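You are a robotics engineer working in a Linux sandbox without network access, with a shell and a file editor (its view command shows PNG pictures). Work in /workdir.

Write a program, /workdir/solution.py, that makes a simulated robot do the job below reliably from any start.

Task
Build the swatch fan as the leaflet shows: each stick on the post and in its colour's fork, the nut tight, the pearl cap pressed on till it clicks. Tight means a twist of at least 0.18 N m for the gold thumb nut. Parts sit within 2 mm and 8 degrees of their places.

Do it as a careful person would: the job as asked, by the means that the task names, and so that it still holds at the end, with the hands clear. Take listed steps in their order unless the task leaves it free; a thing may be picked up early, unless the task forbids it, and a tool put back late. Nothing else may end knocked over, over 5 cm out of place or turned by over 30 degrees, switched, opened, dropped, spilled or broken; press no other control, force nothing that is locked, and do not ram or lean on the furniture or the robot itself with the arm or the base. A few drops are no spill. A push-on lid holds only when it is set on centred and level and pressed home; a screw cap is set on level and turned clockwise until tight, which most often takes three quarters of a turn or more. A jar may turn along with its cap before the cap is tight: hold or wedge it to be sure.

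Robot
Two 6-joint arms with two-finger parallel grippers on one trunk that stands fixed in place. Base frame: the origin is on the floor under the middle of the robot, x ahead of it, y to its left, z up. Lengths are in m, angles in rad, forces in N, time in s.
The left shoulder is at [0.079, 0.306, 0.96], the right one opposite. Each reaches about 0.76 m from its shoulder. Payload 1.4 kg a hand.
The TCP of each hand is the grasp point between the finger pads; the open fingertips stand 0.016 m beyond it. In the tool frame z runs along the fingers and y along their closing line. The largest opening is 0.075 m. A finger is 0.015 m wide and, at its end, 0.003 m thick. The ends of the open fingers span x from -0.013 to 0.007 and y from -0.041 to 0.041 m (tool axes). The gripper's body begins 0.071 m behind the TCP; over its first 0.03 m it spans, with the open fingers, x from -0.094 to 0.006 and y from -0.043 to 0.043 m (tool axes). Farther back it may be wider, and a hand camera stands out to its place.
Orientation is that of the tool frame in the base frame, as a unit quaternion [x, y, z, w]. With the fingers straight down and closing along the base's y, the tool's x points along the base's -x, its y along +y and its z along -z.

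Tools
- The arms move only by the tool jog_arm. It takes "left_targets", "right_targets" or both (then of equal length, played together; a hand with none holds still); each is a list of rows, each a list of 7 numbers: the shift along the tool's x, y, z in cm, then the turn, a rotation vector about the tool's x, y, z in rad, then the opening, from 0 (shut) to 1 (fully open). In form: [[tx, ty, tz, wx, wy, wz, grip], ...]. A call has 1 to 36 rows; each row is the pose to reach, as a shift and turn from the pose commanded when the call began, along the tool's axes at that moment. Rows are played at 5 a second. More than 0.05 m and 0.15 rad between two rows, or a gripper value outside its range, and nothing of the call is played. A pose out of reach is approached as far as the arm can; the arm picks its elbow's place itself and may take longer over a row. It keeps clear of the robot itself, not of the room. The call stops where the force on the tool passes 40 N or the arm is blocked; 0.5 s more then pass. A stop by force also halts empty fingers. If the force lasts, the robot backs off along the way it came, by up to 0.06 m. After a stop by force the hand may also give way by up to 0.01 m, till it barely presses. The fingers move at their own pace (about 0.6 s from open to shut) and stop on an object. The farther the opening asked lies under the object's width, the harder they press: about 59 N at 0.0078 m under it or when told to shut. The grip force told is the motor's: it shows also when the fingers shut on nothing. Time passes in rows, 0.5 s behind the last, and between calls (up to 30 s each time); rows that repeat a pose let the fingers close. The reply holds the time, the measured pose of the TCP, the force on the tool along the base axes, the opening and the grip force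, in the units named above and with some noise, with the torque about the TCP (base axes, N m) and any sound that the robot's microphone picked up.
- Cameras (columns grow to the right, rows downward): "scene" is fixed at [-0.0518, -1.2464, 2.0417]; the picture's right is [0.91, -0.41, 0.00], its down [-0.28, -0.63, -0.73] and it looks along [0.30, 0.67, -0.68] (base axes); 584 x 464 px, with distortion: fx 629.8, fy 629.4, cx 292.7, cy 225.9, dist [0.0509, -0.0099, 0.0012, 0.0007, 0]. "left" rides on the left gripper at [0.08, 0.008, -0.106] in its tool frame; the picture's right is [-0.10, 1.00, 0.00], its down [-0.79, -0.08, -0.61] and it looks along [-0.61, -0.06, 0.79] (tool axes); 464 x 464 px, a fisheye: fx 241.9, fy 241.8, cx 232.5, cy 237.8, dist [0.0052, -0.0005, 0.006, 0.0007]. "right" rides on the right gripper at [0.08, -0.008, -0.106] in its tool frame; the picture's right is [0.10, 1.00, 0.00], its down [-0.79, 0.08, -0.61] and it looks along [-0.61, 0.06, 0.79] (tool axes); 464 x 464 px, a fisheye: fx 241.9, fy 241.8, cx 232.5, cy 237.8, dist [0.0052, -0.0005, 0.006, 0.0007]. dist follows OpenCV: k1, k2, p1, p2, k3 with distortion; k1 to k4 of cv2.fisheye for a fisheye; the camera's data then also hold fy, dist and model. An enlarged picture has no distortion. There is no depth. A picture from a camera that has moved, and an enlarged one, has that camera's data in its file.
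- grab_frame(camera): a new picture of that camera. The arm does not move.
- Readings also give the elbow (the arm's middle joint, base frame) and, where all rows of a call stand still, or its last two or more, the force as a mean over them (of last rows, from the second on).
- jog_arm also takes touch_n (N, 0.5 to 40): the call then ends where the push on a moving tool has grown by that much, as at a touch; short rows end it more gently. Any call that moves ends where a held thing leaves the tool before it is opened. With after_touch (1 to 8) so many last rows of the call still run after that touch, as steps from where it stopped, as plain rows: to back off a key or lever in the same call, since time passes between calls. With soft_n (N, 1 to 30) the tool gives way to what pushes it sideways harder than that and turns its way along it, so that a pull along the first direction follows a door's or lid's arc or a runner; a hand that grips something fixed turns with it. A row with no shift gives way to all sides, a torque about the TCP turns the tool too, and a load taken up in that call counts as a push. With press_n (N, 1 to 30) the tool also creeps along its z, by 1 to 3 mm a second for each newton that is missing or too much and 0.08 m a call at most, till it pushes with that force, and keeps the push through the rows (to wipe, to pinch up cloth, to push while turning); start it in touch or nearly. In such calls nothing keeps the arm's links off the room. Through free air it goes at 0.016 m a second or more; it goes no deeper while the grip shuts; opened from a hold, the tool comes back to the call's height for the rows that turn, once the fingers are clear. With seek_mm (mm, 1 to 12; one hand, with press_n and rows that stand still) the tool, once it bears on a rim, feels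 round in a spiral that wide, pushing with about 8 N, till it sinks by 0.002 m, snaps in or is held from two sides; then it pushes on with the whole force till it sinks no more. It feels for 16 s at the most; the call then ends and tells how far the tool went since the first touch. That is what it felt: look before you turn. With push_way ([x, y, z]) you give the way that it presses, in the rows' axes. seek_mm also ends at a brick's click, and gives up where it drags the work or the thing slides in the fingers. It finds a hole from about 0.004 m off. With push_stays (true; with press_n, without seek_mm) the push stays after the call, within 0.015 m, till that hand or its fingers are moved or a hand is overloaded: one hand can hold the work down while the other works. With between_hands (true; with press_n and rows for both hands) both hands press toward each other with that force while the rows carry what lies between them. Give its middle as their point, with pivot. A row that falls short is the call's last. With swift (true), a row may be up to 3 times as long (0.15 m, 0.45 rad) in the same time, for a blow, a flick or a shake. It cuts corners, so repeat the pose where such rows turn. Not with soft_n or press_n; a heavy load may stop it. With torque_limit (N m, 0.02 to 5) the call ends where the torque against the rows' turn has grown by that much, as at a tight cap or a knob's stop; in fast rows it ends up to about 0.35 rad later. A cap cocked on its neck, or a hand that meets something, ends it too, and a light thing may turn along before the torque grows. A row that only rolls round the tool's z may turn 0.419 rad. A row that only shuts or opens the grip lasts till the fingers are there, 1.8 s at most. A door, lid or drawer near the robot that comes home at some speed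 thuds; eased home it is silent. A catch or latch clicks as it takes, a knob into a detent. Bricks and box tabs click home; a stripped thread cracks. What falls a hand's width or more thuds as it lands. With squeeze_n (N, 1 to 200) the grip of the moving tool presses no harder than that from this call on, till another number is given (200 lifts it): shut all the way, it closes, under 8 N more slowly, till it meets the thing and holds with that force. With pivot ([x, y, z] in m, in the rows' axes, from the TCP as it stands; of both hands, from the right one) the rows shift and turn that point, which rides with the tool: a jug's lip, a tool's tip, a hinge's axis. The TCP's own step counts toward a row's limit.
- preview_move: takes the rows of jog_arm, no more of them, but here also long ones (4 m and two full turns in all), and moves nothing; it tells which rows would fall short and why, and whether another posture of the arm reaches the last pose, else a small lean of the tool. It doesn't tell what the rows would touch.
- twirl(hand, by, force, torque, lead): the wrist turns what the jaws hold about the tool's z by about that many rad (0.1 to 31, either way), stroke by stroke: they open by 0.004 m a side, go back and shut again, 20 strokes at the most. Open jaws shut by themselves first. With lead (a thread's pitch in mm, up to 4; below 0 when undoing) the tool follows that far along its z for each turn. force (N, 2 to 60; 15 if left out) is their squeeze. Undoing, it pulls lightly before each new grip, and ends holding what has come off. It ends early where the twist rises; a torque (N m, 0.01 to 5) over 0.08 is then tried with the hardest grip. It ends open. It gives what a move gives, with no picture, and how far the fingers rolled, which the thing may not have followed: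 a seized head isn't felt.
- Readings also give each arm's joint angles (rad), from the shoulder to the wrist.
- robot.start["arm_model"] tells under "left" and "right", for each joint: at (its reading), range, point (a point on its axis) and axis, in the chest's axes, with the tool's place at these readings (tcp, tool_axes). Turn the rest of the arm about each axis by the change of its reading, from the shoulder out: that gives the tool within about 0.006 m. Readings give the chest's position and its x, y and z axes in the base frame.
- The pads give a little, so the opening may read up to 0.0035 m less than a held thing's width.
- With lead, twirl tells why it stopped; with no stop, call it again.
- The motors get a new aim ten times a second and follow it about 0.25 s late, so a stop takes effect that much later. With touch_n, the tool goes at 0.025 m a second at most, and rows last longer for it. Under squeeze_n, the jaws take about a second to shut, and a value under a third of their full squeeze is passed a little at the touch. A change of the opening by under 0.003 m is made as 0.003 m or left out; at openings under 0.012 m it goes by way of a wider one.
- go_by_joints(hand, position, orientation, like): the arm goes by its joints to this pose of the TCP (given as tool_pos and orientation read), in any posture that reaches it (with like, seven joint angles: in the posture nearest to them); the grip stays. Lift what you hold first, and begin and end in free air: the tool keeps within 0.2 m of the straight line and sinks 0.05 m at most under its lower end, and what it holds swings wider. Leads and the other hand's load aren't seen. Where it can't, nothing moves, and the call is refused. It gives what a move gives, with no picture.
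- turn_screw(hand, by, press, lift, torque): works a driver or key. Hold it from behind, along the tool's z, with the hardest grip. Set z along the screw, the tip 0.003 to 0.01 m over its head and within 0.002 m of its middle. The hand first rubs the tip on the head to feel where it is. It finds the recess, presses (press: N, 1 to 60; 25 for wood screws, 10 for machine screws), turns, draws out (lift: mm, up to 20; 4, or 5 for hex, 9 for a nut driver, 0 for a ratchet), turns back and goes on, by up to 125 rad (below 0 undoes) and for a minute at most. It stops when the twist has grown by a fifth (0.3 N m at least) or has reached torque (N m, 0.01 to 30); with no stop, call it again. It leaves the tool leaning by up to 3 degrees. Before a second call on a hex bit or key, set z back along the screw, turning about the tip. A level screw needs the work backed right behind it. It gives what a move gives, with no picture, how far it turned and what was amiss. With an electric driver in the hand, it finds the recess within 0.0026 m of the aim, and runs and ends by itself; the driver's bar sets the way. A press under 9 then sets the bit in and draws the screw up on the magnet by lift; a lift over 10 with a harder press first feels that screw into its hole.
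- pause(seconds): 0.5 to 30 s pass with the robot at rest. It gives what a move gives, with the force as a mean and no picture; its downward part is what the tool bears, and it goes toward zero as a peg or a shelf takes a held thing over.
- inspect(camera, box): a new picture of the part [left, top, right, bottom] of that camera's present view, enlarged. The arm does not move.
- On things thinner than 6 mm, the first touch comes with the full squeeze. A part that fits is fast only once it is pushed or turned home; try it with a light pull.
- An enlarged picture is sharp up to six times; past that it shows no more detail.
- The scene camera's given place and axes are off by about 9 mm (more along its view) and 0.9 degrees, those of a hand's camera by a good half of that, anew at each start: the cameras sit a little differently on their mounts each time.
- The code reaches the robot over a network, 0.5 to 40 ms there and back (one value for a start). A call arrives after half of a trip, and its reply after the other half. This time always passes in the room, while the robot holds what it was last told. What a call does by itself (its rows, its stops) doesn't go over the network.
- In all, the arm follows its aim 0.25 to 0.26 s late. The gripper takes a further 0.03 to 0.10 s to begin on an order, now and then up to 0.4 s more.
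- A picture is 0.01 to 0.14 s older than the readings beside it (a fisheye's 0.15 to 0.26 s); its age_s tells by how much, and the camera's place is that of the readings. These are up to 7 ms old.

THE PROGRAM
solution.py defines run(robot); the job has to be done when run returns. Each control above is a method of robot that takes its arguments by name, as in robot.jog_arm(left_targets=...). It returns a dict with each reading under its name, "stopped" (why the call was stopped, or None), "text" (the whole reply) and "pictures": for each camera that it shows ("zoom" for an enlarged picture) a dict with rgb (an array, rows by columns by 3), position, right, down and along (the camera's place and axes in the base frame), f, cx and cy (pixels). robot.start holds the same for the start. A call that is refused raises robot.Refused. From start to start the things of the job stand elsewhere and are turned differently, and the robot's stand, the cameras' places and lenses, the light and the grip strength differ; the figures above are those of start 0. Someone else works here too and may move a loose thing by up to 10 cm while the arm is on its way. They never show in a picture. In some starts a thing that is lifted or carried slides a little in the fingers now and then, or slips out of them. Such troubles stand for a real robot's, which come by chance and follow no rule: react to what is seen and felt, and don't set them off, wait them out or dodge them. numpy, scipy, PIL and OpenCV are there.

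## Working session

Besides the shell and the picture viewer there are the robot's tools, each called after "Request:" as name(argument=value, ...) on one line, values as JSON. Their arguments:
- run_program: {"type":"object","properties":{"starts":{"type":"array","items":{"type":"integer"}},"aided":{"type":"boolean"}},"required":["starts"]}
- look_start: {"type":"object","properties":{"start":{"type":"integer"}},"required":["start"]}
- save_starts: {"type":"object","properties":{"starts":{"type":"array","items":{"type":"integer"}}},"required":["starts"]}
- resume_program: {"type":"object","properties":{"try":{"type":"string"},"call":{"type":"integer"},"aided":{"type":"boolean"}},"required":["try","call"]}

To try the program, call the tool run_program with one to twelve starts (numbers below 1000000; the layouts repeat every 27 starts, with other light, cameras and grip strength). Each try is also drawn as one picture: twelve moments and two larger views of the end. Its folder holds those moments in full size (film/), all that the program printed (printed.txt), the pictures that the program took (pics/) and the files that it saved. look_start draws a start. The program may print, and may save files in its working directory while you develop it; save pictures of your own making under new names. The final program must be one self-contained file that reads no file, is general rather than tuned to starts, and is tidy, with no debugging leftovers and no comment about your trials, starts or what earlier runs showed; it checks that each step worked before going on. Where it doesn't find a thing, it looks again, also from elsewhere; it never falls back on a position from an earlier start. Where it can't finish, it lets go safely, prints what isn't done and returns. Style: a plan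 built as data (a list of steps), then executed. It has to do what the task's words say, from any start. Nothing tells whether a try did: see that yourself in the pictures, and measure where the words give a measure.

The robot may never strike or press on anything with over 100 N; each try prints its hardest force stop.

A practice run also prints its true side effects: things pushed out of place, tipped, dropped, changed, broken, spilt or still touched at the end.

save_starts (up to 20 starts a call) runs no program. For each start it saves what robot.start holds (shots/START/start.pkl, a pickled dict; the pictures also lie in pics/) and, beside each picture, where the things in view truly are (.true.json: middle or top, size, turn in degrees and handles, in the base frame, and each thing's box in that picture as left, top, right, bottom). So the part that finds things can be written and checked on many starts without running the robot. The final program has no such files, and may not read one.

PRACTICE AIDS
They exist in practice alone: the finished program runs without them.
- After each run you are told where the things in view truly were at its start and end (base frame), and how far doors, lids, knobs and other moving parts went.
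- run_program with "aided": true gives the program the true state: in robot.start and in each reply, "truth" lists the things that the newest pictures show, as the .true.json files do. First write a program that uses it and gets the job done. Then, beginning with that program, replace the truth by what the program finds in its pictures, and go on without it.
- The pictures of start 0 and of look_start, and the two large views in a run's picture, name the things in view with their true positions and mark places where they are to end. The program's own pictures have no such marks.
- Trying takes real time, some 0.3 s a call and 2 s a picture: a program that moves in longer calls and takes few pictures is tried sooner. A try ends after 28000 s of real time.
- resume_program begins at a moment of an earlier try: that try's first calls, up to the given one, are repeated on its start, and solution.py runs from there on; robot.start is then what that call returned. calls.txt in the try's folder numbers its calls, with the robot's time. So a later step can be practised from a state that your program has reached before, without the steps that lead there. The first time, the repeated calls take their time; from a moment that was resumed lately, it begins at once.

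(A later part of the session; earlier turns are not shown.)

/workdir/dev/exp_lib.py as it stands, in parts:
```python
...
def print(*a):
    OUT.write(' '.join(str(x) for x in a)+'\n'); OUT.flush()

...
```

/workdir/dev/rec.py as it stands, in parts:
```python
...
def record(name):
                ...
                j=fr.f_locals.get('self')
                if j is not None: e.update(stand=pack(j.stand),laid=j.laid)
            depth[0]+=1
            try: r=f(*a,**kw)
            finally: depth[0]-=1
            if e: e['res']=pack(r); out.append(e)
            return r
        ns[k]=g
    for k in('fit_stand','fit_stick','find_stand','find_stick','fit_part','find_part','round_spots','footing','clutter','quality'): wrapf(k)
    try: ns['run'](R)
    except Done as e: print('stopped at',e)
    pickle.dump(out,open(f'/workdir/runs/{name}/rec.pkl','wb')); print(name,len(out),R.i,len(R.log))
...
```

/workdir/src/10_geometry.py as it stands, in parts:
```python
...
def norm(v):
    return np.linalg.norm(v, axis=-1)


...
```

```bash
cd /workdir/dev; export OMP_NUM_THREADS=1 OPENBLAS_NUM_THREADS=1; sed -i "s/for k in('fit_stand',/for k in('follow_stick','fit_stand',/" rec.py; (nohup python3 rec.py 025_start58 025_start73 025_start54 025_start72 025_start61 025_start69 > /tmp/r1.txt 2>&1 &) ; cd ..; grep -h " laid " runs/025_*/out.txt | wc -l; for d in runs/025_*; do grep -h " laid " $d/out.txt | python3 -c "
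import sys,re
import numpy as np
for l in sys.stdin:
    m=re.match(r'\[(\S+)\] laid (\d) (\S+) (\d+) (\S+) (\w+) \[(.*?)\] \[(.*?)\] az (\S+)',l)
    r=np.array(m[7].split(),float); f=np.array(m[8].split(),float)
    if float(m[3])<=.6 or m[6]=='False' or np.linalg.norm(r)>1.5 or np.linalg.norm(f)>2.4: print('$d'[-2:],m[1],m[2],m[3],m[4],m[5],m[6],r.round(1),f.round(1),m[9])
"; done
```

```text
168
54 227/84 2 0.67 52 0.95 True [-0.6 -0.6  4. ] [-0.6 -0.1  3.6] 55
54 257/95 3 0.95 76 0.96 True [-0.8 -1.8  4.8] [-0.8 -1.   4. ] 55
54 362/122 5 0.93 76 0.94 True [ 0.  -1.2  1.8] [ 0.  -1.   3.2] 55
54 364/123 5 0.9 65 0.88 True [ 0.7 -0.6 -0.1] [0.6 1.7 2.8] -55
54 366/124 5 0.94 70 0.93 True [-0.  -2.5  5. ] [-0.  -1.7  4.4] 80
54 410/141 5 0.86 72 0.93 True [-0.3 -1.1  2.3] [-0.3 -1.   3.5] 55
54 444/154 6 0.9 64 0.86 True [-0.6 -1.1  0.8] [-0.6 -2.   2.4] 55
54 468/162 7 0.95 80 0.9 True [-0.  -1.1  1.1] [-0.  -0.5  2.8] 55
54 521/181 9 0.88 62 0.86 True [-0.4 -0.9  0.9] [-0.4 -1.2  2.1] 55
56 109/39 1 0.75 58 0.95 True [-0.6 -1.3  4. ] [-0.6  0.   4.3] 55
56 143/52 2 0.8 64 0.96 True [-1.1 -2.2  4.7] [-1.1 -3.3  4.4] 55
56 145/53 2 0.74 59 0.85 True [ 0.3 -0.   0.4] [ 0.2 -0.2  2.6] -55
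56 199/72 4 0.83 72 0.89 True [-0.2 -0.9  0.2] [-0.2 -2.2  1.2] 55
56 261/84 5 0.83 62 0.82 True [ 1.9  0.9 -2.4] [1.8 0.1 0.8] 55
56 291/95 6 0.93 69 0.9 True [-0.8 -1.9  2.8] [-0.8 -2.4  3.1] 55
56 321/106 7 0.76 66 0.75 True [-1.1 -0.8  2.1] [-1.2  0.3  3.1] 55
56 323/107 7 0.77 59 0.75 True [-0.7 -1.3  2.8] [-0.7 -0.4  3.5] 80
58 119/41 1 0.77 64 0.94 True [-0.5 -1.1  2.2] [-0.5 -0.8  2.8] 55
58 151/53 2 0.68 51 0.93 True [ 0.1 -0.7  2.1] [ 0.1 -0.3  2.8] 55
58 184/65 3 0.7 53 0.91 True [-0.7 -1.6  5.8] [-0.7 -0.4  4.2] 55
58 186/66 3 0.88 68 0.9 True [ 0.2 -2.   5.4] [ 0.2 -1.1  4.2] 80
58 188/67 3 0.57 47 0.89 True [0.9 0.1 0.2] [ 0.9 -0.4  0.4] 40
58 216/77 4 0.84 63 0.87 True [-1.2 -1.4  4.5] [-1.2 -1.2  4.2] 55
58 218/78 4 0.43 33 0.79 True [-0.   0.6 -0. ] [-0.  -0.5  0. ] -55
58 220/79 4 0.94 65 0.9 True [-0.3 -1.5  4.6] [-0.3 -1.5  4.1] 80
58 286/102 4 0.48 43 0.87 True [-0.1  0.4  0.1] [-0.1  0.6  0.1] 55
58 288/103 4 0.46 34 0.78 True [0.3 0.5 0. ] [ 0.3 -0.9  0. ] -55
58 290/104 4 0.75 56 0.9 True [ 0.2  0.8 -2.1] [ -0.4   4.3 -11.8] 80
58 324/117 4 0.9 69 0.86 True [-1.5 -1.6  4.7] [-1.5 -0.9  4.6] 55
58 326/118 4 0.5 37 0.8 True [-0.3  0.6 -0. ] [-0.3 -0.3  0. ] -55
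58 328/119 4 0.94 64 0.93 True [-0.4 -1.4  5. ] [-0.4 -1.4  4.1] 80
58 370/134 4 0.42 37 0.87 True [-0.1  0.6  0.1] [-0.1  0.2  0.1] 55
58 372/135 4 0.49 36 0.8 True [0.  0.4 0. ] [0.  0.7 0.1] -55
58 374/136 4 0.78 61 0.9 True [-0.2 -0.1 -0.2] [-0.4  1.8 -6.1] 80
60 143/51 2 0.71 56 0.96 True [ 0.1 -1.1  3. ] [ 0.1 -1.1  3.1] 55
60 145/52 2 0.73 60 0.9 True [0.5 0.5 1.3] [ 0.5 -0.5  2.8] -55
60 171/61 3 0.54 44 0.93 True [ 0.7 -0.2  0.1] [ 0.7 -0.8  0.2] 55
60 173/62 3 0.55 43 0.84 True [ 0.8 -0.   0.1] [0.8 0.1 0.2] -55
60 197/70 4 0.83 71 0.94 True [-0.1 -1.2  3. ] [-0.1 -2.   3.5] 55
60 199/71 4 0.86 64 0.83 True [ 1.2 -0.9 -1. ] [1.1 1.2 1.9] -55
60 304/98 5 0.8 71 0.88 True [ 0.  -1.2  0.8] [ 0.  -0.9  2.3] 55
60 334/109 6 0.96 79 0.9 True [ 0.3 -0.9  1.3] [ 0.3 -2.   2.8] 55
60 407/134 9 0.97 80 0.82 True [ 0.3 -1.   1.6] [ 0.3 -1.3  2.6] 55
61 113/41 1 0.93 75 0.97 True [-0.7 -1.5  3. ] [-0.7 -1.4  3. ] 55
61 115/42 1 0.8 60 0.92 True [-0.   0.9  1.1] [-0.   1.2  2.4] -55
61 145/53 2 0.66 53 0.95 True [-0.1 -1.1  3.8] [-0.1 -0.8  3.1] 55
61 147/54 2 0.7 57 0.84 True [0.2 1.  2.6] [ 0.1 -0.4  3.1] -55
61 149/55 2 0.73 58 0.82 True [0.8 1.3 2.5] [0.7 0.1 3.1] -80
61 178/65 2 0.57 47 0.94 True [0.9 0.1 0.2] [ 0.9 -0.   0.4] 55
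61 209/76 3 0.93 77 0.91 True [-0.3 -1.1  3.2] [-0.3 -0.8  3.6] 55
61 211/77 3 0.73 59 0.89 True [0.  0.7 2. ] [0.  1.3 3.2] -55
61 239/87 4 0.56 48 0.93 True [ 0.8 -0.   0.1] [0.8 0.3 0.3] 55
61 283/97 5 0.87 64 0.89 True [-0.  -0.9  1.2] [-0.1 -1.   2.4] 55
61 311/107 6 0.9 67 0.83 True [-1.9 -3.2  3.4] [-1.9 -3.6  3.5] 55
61 386/133 9 0.94 73 0.76 True [-0.1 -1.2  2.8] [-0.1 -1.9  3. ] 55
61 388/134 9 0.55 41 0.81 False [0.  0.2 0. ] [0.  0.4 0. ] -55
61 390/135 9 0.98 69 0.8 True [ 0.2 -2.1  4.2] [ 0.2 -2.1  3.4] 80
69 156/57 2 0.68 54 0.92 True [-0.2 -0.9  3.2] [-0.2 -3.1  3.5] 55
69 158/58 2 0.7 57 0.86 True [0.  1.2 2.2] [ 0.  -0.5  2.9] -55
69 160/59 2 0.74 60 0.86 True [0.8 0.9 1. ] [0.7 0.3 3.4] -80
69 191/70 2 0.73 57 0.93 True [-0.3 -1.4  4.3] [-0.3 -3.3  3.6] 55
69 193/71 2 0.71 58 0.87 True [0.6 0.4 0.5] [ 0.6 -0.6  2.8] -55
69 243/88 4 0.79 57 0.93 True [ 0.8 -0.2  0. ] [ 0.7 -2.   1.7] 55
69 315/109 6 0.79 63 0.88 True [0.2 0.5 2.1] [0.2 0.1 3. ] -55
69 337/116 7 0.52 45 0.83 True [ 0.1 -1.1  0.1] [0.  0.  0.3] 55
69 390/135 9 0.94 84 0.85 True [-0.3 -1.8  3.1] [-0.3 -2.3  3.4] 55
71 139/45 1 0.81 59 0.9 True [-1.  -1.8  5.3] [-1.   0.   4.7] 55
71 141/46 1 0.58 49 0.82 True [0.9 0.1 0.2] [ 0.9 -0.2  0.3] -55
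71 167/55 2 0.69 53 0.94 True [-0.5 -0.7  3.9] [-0.5  0.5  3.2] 55
71 193/64 3 0.52 43 0.87 True [0.8 0.  0.1] [ 0.8 -1.   0.2] 55
71 221/74 4 0.87 77 0.93 True [-0.2 -1.6  1.3] [-0.2 -2.5  2. ] 55
71 314/98 6 0.91 79 0.84 True [-0.2 -0.9  0.6] [-0.3 -1.7  2.2] 55
71 393/126 9 0.98 82 0.77 True [ 0.1 -0.6  1.2] [ 0.1 -1.4  2.4] 55
72 113/40 1 0.96 75 0.94 True [-0.8 -1.9  4.6] [-0.8 -0.8  4. ] 55
72 115/41 1 0.6 44 0.84 True [0.8 0.4 0.2] [0.8 0.2 0.4] -55
72 143/51 2 0.91 73 0.93 True [-0.1 -1.2  2.4] [-0.1 -2.5  3.6] 55
72 173/62 3 0.93 69 0.88 True [-1.  -1.8  2.1] [-1.  -1.   2.3] 55
72 175/63 3 0.98 80 0.93 True [-0.7 -2.8  3.2] [-0.7 -1.6  2.9] 80
72 177/64 3 0.76 65 0.86 True [-2.3 -2.   3.6] [-2.3 -0.5  3. ] 40
72 211/77 3 0.92 67 0.87 True [-1.6 -1.9  3.4] [-1.6 -1.6  3. ] 55
72 213/78 3 0.94 66 0.93 True [-0.6 -2.6  3.6] [-0.6 -1.8  3. ] 80
72 243/89 4 0.82 72 0.88 True [-0.2 -1.3  1.9] [-0.3 -1.7  2.8] 55
72 289/100 5 0.87 73 0.91 True [ 0.2 -0.8  1.3] [ 0.2 -0.6  2.8] 55
72 339/117 7 0.73 64 0.82 True [-0.2 -0.7  2. ] [-0.2 -1.4  2.6] 55
73 169/60 3 0.8 66 0.92 True [-1.3 -1.9  2.7] [-1.3 -0.6  2.8] 55
73 171/61 3 0.99 81 0.95 True [-0.8 -3.2  3.9] [-0.8 -1.8  3.1] 80
73 201/72 4 0.93 74 0.88 True [-1.8 -2.8  6.8] [-1.8 -2.3  5.1] 55
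73 203/73 4 0.5 38 0.81 True [-0.1  0.1  0. ] [-0.1  0.7  0.1] -55
73 205/74 4 0.94 64 0.92 True [-0.2 -2.8  5.7] [-0.2 -2.4  4.2] 80
76 162/54 2 0.69 53 0.92 True [-0.  -0.8  3.2] [-0.1 -2.8  3.4] 55
76 212/71 4 0.95 70 0.92 True [-1.4 -2.1  5.8] [-1.4 -1.5  4.7] 55
76 267/86 5 0.71 59 0.84 True [-0.4 -1.6  2.7] [-0.4 -0.6  2.7] 55
76 323/106 7 0.59 50 0.84 True [ 0.8 -0.3  0.2] [0.8 0.8 0.5] 55
76 368/121 9 0.97 74 0.81 True [ 0.4 -0.7  0.9] [ 0.4 -1.1  2.6] 55
77 143/52 2 0.66 56 0.95 True [-0.3 -1.5  3.8] [-0.3 -3.2  3.8] 55
77 173/63 3 0.55 45 0.88 True [ 1.2 -0.2  0.2] [ 1.2 -1.1  0.4] 55
77 197/71 4 0.94 81 0.91 True [-0.5 -1.6  2.6] [-0.5 -1.7  3. ] 55
77 246/83 5 0.58 46 0.83 True [ 0.9 -0.5  0.3] [0.9 0.7 0.7] 55
77 270/91 6 0.94 81 0.89 True [ 0.  -1.   2.3] [-0.  -1.5  3.3] 55
77 298/101 7 0.78 68 0.75 True [ 0.1 -1.3  1.7] [ 0.1 -0.4  2.4] 55
```

```bash
cd /workdir; ls; wc -l src/*.py; cat /tmp/r1.txt; ls runs | tail -15; ps aux | grep rec.py | head
```

```text
__pycache__
dev
m.png
m1.png
pics
runs
shots
solution.py
src
start0
tools
   168 src/10_geometry.py
   266 src/20_arm.py
   285 src/30_vision.py
   334 src/40_models.py
   157 src/50_parts.py
   448 src/60_job.py
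   435 src/70_hub.py
    53 src/80_plan.py
    57 src/90_dev.py
  2203 total
024_start43
024_start47
024_start48
025_start54
025_start56
025_start58
025_start60
025_start61
025_start63
025_start69
025_start71
025_start72
025_start73
025_start76
025_start77
agent     6704  0.0  0.0   4320  2692 ?        S    15:06   0:00 grep rec.py
```

```bash
cd /workdir; cat src/10_geometry.py src/20_arm.py
```

```text
"""Builds the swatch fan: ten sticks in their forks, hub cover, thumb nut, pearl cap.

The hands' cameras do all the measuring.  Every sighting of the fingertips, the
stand or a stick also calibrates the arms, so moves are planned in true
coordinates and then corrected by sight.  Lengths are in m, angles in rad.
"""
from collections import namedtuple
from functools import partial

import cv2
import numpy as np
from scipy import ndimage
from scipy.spatial import cKDTree
from scipy.spatial.transform import Rotation

MM = 1e-3
DEG = np.pi / 180
TABLE = 0.74


class Trouble(Exception):
    """A step did not work out; it may be tried again."""


# ---------------------------------------------------------------- geometry

def norm(v):
    return np.linalg.norm(v, axis=-1)


def unit(v):
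    return v / np.maximum(norm(v), 1e-12)[..., None]


def wrap(angle):
    return (angle + np.pi) % (2 * np.pi) - np.pi


def heading(angle):
    return np.stack([np.cos(angle), np.sin(angle), np.zeros_like(angle)], -1)


def grid(*axes):
    """All combinations of the values given for each axis, one to a row."""
    return np.stack(np.meshgrid(*axes, indexing="ij"), -1).reshape(-1, len(axes))


def span(half, step):
    count = int(round(half / step))
    return np.arange(-count, count + 1) * step


def rot(vector):
    vector = np.array(vector, float)
    return Rotation.from_rotvec(vector.reshape(-1, 3)).as_matrix().reshape(vector.shape + (3,))


def rotvec(matrix):
    return Rotation.from_matrix(matrix.reshape(-1, 3, 3)).as_rotvec().reshape(matrix.shape[:-1])


def frame(rotation, place=(0, 0, 0)):
    place = np.asarray(place, float)
    pose = np.zeros(np.broadcast_shapes(rotation.shape[:-2], place.shape[:-1]) + (4, 4))
    pose[..., :3, :3], pose[..., :3, 3], pose[..., 3, 3] = rotation, place, 1
    return pose


def shift(x=0.0, y=0.0, z=0.0):
    return frame(np.eye(3), (x, y, z))


def turn(axis, angle, place=(0, 0, 0)):
    return frame(rot(np.multiply.outer(angle, np.eye(3)["xyz".index(axis)])), place)


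def twist(vector):
    """The pose of six numbers: a shift and a rotation vector."""
    return frame(rot(vector[..., 3:]), vector[..., :3])


def untwist(pose):
    return np.concatenate([pose[..., :3, 3], rotvec(pose[..., :3, :3])], -1)


def gap(start, goal):
    """Shift and rotation vector from one pose to another, along the base's axes."""
    turned = goal[..., :3, :3] @ np.swapaxes(start[..., :3, :3], -1, -2)
    return np.concatenate([goal[..., :3, 3] - start[..., :3, 3], rotvec(turned)], -1)


def carry(pose, points):
    return np.asarray(points, float) @ np.swapaxes(pose[..., :3, :3], -1, -2) + (
        pose[:3, 3] if pose.ndim == 2 else pose[..., None, :3, 3])


def yaw_of(pose):
    return np.arctan2(pose[1, 0], pose[0, 0])


def tilt_of(pose):
    return np.arccos(np.clip(pose[2, 2], -1, 1))


def raised(pose, height):
    return shift(z=height) @ pose


def levelled(pose, height):
    return turn("z", yaw_of(pose), (*pose[:2, 3], height))


def downward(place, yaw, pitch=0.0):
    """Tool pose with the fingers down, the camera looking along yaw, the tips swung ahead by pitch."""
    return turn("z", yaw, place) @ turn("y", np.pi - pitch)


inv = np.linalg.inv


class Chain:
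    """An arm's joints as the readings tell them."""

    MOVING = [0, 1, 3, 4, 5, 6]

    def __init__(self, start, side):
        model = start["arm_model"][side]
        chest = frame(np.array(start["chest axes"]).T, start["chest position"])
        self.home = np.array(model["at"])[self.MOVING]
        self.low, self.high = np.array(model["range"])[self.MOVING].T
        self.points = carry(chest, model["point"])[self.MOVING]
        self.axes = unit(np.array(model["axis"])[self.MOVING] @ chest[:3, :3].T)
        self.tool = twist(untwist(chest @ frame(np.array(model["tool_axes"]).T, model["tcp"])))

    def forward(self, joints):
        """Tool pose and Jacobian, for one set of joint angles or many."""
        turns = rot((joints - self.home)[..., None] * self.axes)
        links = frame(turns, self.points - np.einsum("...ij,...j->...i", turns, self.points))
        for j in range(1, 6):
            links[..., j, :, :] = links[..., j - 1, :, :] @ links[..., j, :, :]
        pose = links[..., 5, :, :] @ self.tool
        axes = np.einsum("...ij,...j->...i", links[..., :3, :3], self.axes)
        points = np.einsum("...ij,...j->...i", links[..., :3, :3], self.points) + links[..., :3, 3]
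        columns = np.concatenate([np.cross(axes, pose[..., None, :3, 3] - points), axes], -1)
        return pose, np.swapaxes(columns, -1, -2)

    def bearing(self, place):
        """Direction of a place as seen from the first joint."""
        return np.arctan2(place[..., 1] - self.points[0, 1], place[..., 0] - self.points[0, 0])

    def inverse(self, goal):
        """Joint angles for the goal, and whether they get there."""
        joints = np.broadcast_to(self.home, goal.shape[:-2] + (6,)).copy()
        for _ in range(25):
            pose, jacobian = self.forward(joints)
            error = gap(pose, goal)
            if np.abs(error).max() < 1e-6:
                break
            across = np.swapaxes(jacobian, -1, -2)
            step = (across @ np.linalg.solve(jacobian @ across + 1e-5 * np.eye(6), error[..., None]))[..., 0]
            joints += step * (0.5 / np.maximum(np.abs(step).max(-1, keepdims=True), 0.5))
            joints[..., 2] = np.maximum(joints[..., 2], 0.3)
        return joints, np.abs(error).max(-1) < 1e-3

    def room(self, joints):
        """How far the joints are from their stops and the elbow from stretching, in rad."""
        to_stops = np.minimum(joints - self.low, self.high - joints).min(-1)
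        return np.minimum(to_stops, (joints[..., 2] - 0.45) / 2)


# ---------------------------------------------------------------- arms

FULL_OPENING = 75 * MM
TIP = 16 * MM
TRAVEL = TABLE + 112 * MM
FINGERTIP = np.array([(-3, 0, 16), (7, 0, 16)]) * MM
HAND = np.vstack([grid([-94, -45, 6], [-43, 0, 43], [-71, -101]), grid([45, 80, 98], [-22, 22], [-88, -124])]) * MM
SHAKE = np.array([0.006, 0.013, -0.013, 0.013, 0.013, 0.013])


class Arm:
    """One arm with its hand and camera.  Poses given and taken are true ones.

    errors holds what calibration finds: six joint offsets, the sag of four
    joints per metre of lever, and the twist of the camera on its mount.
    """

    def __init__(self, robot, side):
        self.robot, self.side = robot, side
        self.sign = 1 if side == "left" else -1
        self.chain = Chain(robot.start, side)
        self.errors = np.zeros(16)
        self.bias = np.zeros(6)
        self.opening = FULL_OPENING
        self.take(robot.start)
        self.aim = self.joints
        self.given_mount = inv(self.chain.forward(self.joints)[0]) @ given_pose(robot.start["pictures"][side])
        self.mount = self.given_mount
        self.mount_weight = np.diag(1 / np.repeat([5 * MM, 0.5 * DEG], 3))
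        self.gain = np.ones(3)
        self.heard = ""
        self.parked = self.adrift = False

    def take(self, reply):
        self.reply = reply
        place = reply[self.side + "_tool_pos"]
        angles = np.array(reply[self.side + "_joint angles"])[Chain.MOVING]
        self.joints = self.chain.inverse(frame(self.chain.forward(angles)[0][:3, :3], place))[0]
        self.width = reply[self.side + "_gripper_width"]
        self.force = np.array(reply[self.side + "_ft_force"])
        self.twist = reply[self.side + "_wrist_torque"][2]

    def offsets(self, joints, errors):
        pose, jacobian = self.chain.forward(joints)
        middle = pose[..., :3, :3] @ [-0.04, 0, -0.1]
        lever = jacobian[..., 2, :] + np.cross(np.swapaxes(jacobian[..., 3:, :], -1, -2), middle[..., None, :])[..., 2]
        return errors[:6] + np.r_[0, errors[6:10], 0] * (lever - [0, 0.35, -0.3, 0, 0, 0])

    def tool_at(self, joints, errors=None):
        errors = self.errors if errors is None else errors
        return self.chain.forward(joints + self.offsets(joints, errors))[0]

    def camera_on_tool(self, errors=None):
        return twist((self.errors if errors is None else errors)[10:]) @ self.mount

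    @property
    def pose(self):
        return self.tool_at(self.joints)

    @property
    def aimed(self):
        return self.tool_at(self.aim - self.bias)

    def solve(self, goals):
        """Motor angles for the goals, and the room that they leave (negative: out of reach)."""
        joints, found = self.chain.inverse(goals)
        joints = joints - self.offsets(joints - self.offsets(joints, self.errors), self.errors)
        return joints, np.where(found, self.chain.room(joints), -1.0)

    def room(self, goals):
        return self.solve(goals)[1]

    def yaws(self, place):
        """The widest run of yaws with which the upright hand reaches a place and the air over it."""
        yaws = self.chain.bearing(place) + span(112, 4) * DEG
        poses = downward(place, yaws)
        runs = ndimage.label((self.room(poses) > 0.04) & (self.room(raised(poses, 35 * MM)) > 0.02))[0]
        return yaws[runs == 1 + np.bincount(runs, minlength=2)[1:].argmax()]

    def play(self, path, opening=None, **options):
        """Plays a path of motor angles.  Returns why it was stopped, or None."""
        self.parked = False
        self.opening = self.opening if opening is None else opening
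        grip = float(np.clip(self.opening / FULL_OPENING, 0, 1))
        for first in range(0, len(path), 36):
            part = np.array(path[first:first + 36])
            steps = untwist(inv(self.chain.forward(self.aim)[0]) @ self.chain.forward(part)[0])
            rows = [row + [grip] for row in (steps * np.repeat([100, 1], 3)).tolist()]
            self.take(self.robot.jog_arm(**{self.side + "_targets": rows}, **options))
            self.aim = part[-1]
            self.heard += str(self.reply.get("heard", ""))
            stopped = self.reply["stopped"]
            if stopped:
                self.anchor()
                return stopped
        return None

    def anchor(self):
        """Rows count from the last command, which a stop leaves unknown; this commands the present pose."""
        self.aim = self.joints
        pose = self.chain.forward(self.aim)[0]
        try:
            self.take(self.robot.go_by_joints(
                hand=self.side, position=pose[:3, 3].tolist(), like=list(self.reply[self.side + "_joint angles"]),
                orientation=Rotation.from_matrix(pose[:3, :3]).as_quat().tolist()))
            self.adrift = False
        except self.robot.Refused:
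            self.adrift = True

    def follow(self, goals):
        joints, room = self.solve(goals)
        if room.min() < 0:
            raise Trouble(f"the {self.side} arm does not reach there")
        return list(joints + self.bias)

    def line(self, goal, step=25 * MM, start=None):
        """The path along a straight line."""
        start = self.aimed if start is None else start
        way = gap(start, goal)
        count = int(max(norm(way[:3]) / step, norm(way[3:]) / min(0.12, 12 * step))) + 1
        parts = np.arange(1, count + 1)[:, None] / count * way
        return self.follow(frame(rot(parts[:, 3:]) @ start[:3, :3], start[:3, 3] + parts[:, :3]))

    def arc(self, goal):
        """The path on which all joints move evenly."""
        end = self.follow(goal[None])[0]
        poses = self.chain.forward(np.linspace(self.aim, end, 21))[0]
        steps = gap(poses[:-1], poses[1:])
        count = int(20 * max(norm(steps[:, :3]).max() / 0.04, norm(steps[:, 3:]).max() / 0.135)) + 1
        return list(np.linspace(self.aim, end, count + 1)[1:])

    @staticmethod
    def calmed(path):
        """The path with a dying tremble at its end, which works the joints' friction off."""
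        return path + [path[-1] + SHAKE * (1 - k / 8) * (-1) ** k for k in range(8)] + [path[-1]]

    def go(self, path, opening=None):
        stopped = self.play(path, opening)
        if stopped:
            raise Trouble(f"the {self.side} arm was stopped: {stopped}")

    def move(self, goal, opening=None, step=25 * MM):
        path = self.line(goal, step)
        self.go(path + path[-1:], opening)

    def ease(self, goal, opening=None, step=4 * MM):
        """Moves toward the goal, trembling at the end; what is in the way is pressed lightly."""
        self.go(self.calmed(self.line(goal, step)), opening)

    def settle(self, goal, opening=None, step=12 * MM):
        """Moves to a goal in free air precisely, and learns from what it misses by."""
        self.ease(goal, opening, step)
        missed = np.clip(self.aim - self.bias - self.joints, -0.01, 0.01)
        self.bias = np.clip(self.bias + 0.25 * missed, -0.03, 0.03)

    def rub(self, goal, way):
        """Moves to the goal and to and fro along the way, so that a ring that bears on a rim slips over it."""
        swings = np.array([0.5, 1, 1, 0.5, 0, -0.5, -1, -1, -0.5, 0])
        path = self.follow(frame(np.eye(3), np.outer(swings, way)) @ goal)
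        self.go(self.line(goal, 3 * MM) + [joints + SHAKE * (-1) ** k / 2 for k, joints in enumerate(path)] + path[-1:])

    def insist(self, place):
        """Brings a loaded hand to the place, by aiming as far past it as the load calls for."""
        for _ in range(9):
            way = place - self.pose[:3, 3]
            if norm(way) < 2.5 * MM or norm(self.aimed[:3, 3] - place) > 45 * MM:
                return
            self.move(shift(*unit(way) * min(1.3 * norm(way), 8 * MM)) @ self.aimed, step=4 * MM)

    def rise(self, height=TRAVEL):
        """Straight up to the height, as far as the arm reaches."""
        start = self.aimed
        for part in (1.0, 0.8, 0.6, 0.4):
            lift = part * (height - start[2, 3])
            if lift > 4 * MM and self.room(raised(start, lift)) > 0.01:
                self.go(self.line(raised(start, lift)))
                return

    def travel(self, goal, opening=None):
        """Up, over everything on the table, and down to the goal."""
        self.rise()
        if self.adrift:
            self.anchor()
        over = raised(goal, max(TRAVEL - goal[2, 3], 0))
        if self.room(over) < 0.01:
            over = raised(goal, max(TRAVEL - 15 * MM - goal[2, 3], 0))
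        path = self.arc(over)
        if over[2, 3] > goal[2, 3] + MM:
            path += self.line(goal, start=over)
        self.go(path + path[-1:] * 2, opening)

    def park(self):
        if not self.parked:
            self.travel(downward((0.27, 0.42 * self.sign, TABLE + 0.19), 0.3 * self.sign))
            self.parked = True

    def grip(self, opening):
        self.go([self.aim] * 3, opening)

    def look(self, at=None, size=None):
        """A picture; with a place and a size, an enlarged one of that much around it."""
        if at is None:
            return View(self.robot.grab_frame(camera=self.side)["pictures"][self.side], self)
        lens = Lens(self.robot.start["pictures"][self.side])
        point = carry(inv(self.pose @ self.camera_on_tool()), at)
        half = np.clip(lens.focal[0] * size / 2 / norm(point), 39, 150)
        middle = np.clip(lens.project(point), half, lens.size - half)
        box = [int(v) for v in np.r_[middle - half, middle + half]]
        return View(self.robot.inspect(camera=self.side, box=box)["pictures"]["zoom"], self)


Sighting = namedtuple("Sighting", "arm joints seen weight key")


class Calibration:
    """Fits both arms' errors to sightings of things that lie level at a known height."""

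    SPREAD = np.r_[np.full(6, 2.5 * DEG), np.full(4, 0.1)]
    PLAY = np.repeat([0.5 * MM, 0.1 * DEG], 3)

    def __init__(self, arms):
        self.arms, self.sightings, self.places = arms, [], {}

    def add(self, view, fit, key, height):
        """Sightings with the same key show a thing that has not moved in between."""
        spread = inv(fit.information + np.eye(6)) + np.diag(self.PLAY ** 2)
        weight = np.linalg.cholesky(inv(spread)).T
        self.sightings.append(Sighting(view.arm, view.joints, inv(view.camera) @ fit.pose, weight, key))
        self.places.setdefault(key, levelled(fit.pose, height))

    def misfit(self, arm, sightings, errors):
        joints, seen, weight = (np.array([s[i] for s in sightings]) for i in (1, 2, 3))
        places = np.array([self.places[s.key] for s in sightings])
        off = untwist(inv(places) @ arm.tool_at(joints, errors) @ arm.camera_on_tool(errors) @ seen)
        return np.einsum("nij,nj->ni", weight, off)

    def solve(self, rounds=3):
        keys = {key: 32 + 3 * i for i, key in enumerate(self.places)}
        size = 32 + 3 * len(keys)
        for done in range(rounds):
            normal, slope = np.eye(size), np.zeros(size)
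            for first, arm in zip((0, 16), self.arms):
                own = slice(first, first + 16)
                prior = np.diag(np.r_[1 / self.SPREAD, np.zeros(6)])
                prior[10:, 10:] = arm.mount_weight
                normal[own, own] += prior.T @ prior
                slope[own] += prior.T @ prior @ arm.errors
                mine = [s for s in self.sightings if s.arm is arm]
                if not mine:
                    continue
                misfit = self.misfit(arm, mine, arm.errors)
                rates = np.stack([self.misfit(arm, mine, arm.errors + nudge) - misfit
                                  for nudge in 1e-6 * np.eye(16)], -1) * 1e6
                for sighting, off, rate in zip(mine, misfit, rates):
                    columns = np.r_[first:first + 16, keys[sighting.key]:keys[sighting.key] + 3]
                    rate = np.hstack([rate, -sighting.weight[:, [0, 1, 5]]])
                    trust = 1 / (1 + off @ off / 16) if done else 1.0
                    normal[np.ix_(columns, columns)] += trust * rate.T @ rate
                    slope[columns] += trust * rate.T @ off
            step = -np.linalg.solve(normal, slope)
            for first, arm in zip((0, 16), self.arms):
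                arm.errors = arm.errors + step[first:first + 16]
            for key, first in keys.items():
                self.places[key] = self.places[key] @ turn("z", step[first + 2], (*step[first:first + 2], 0))
```

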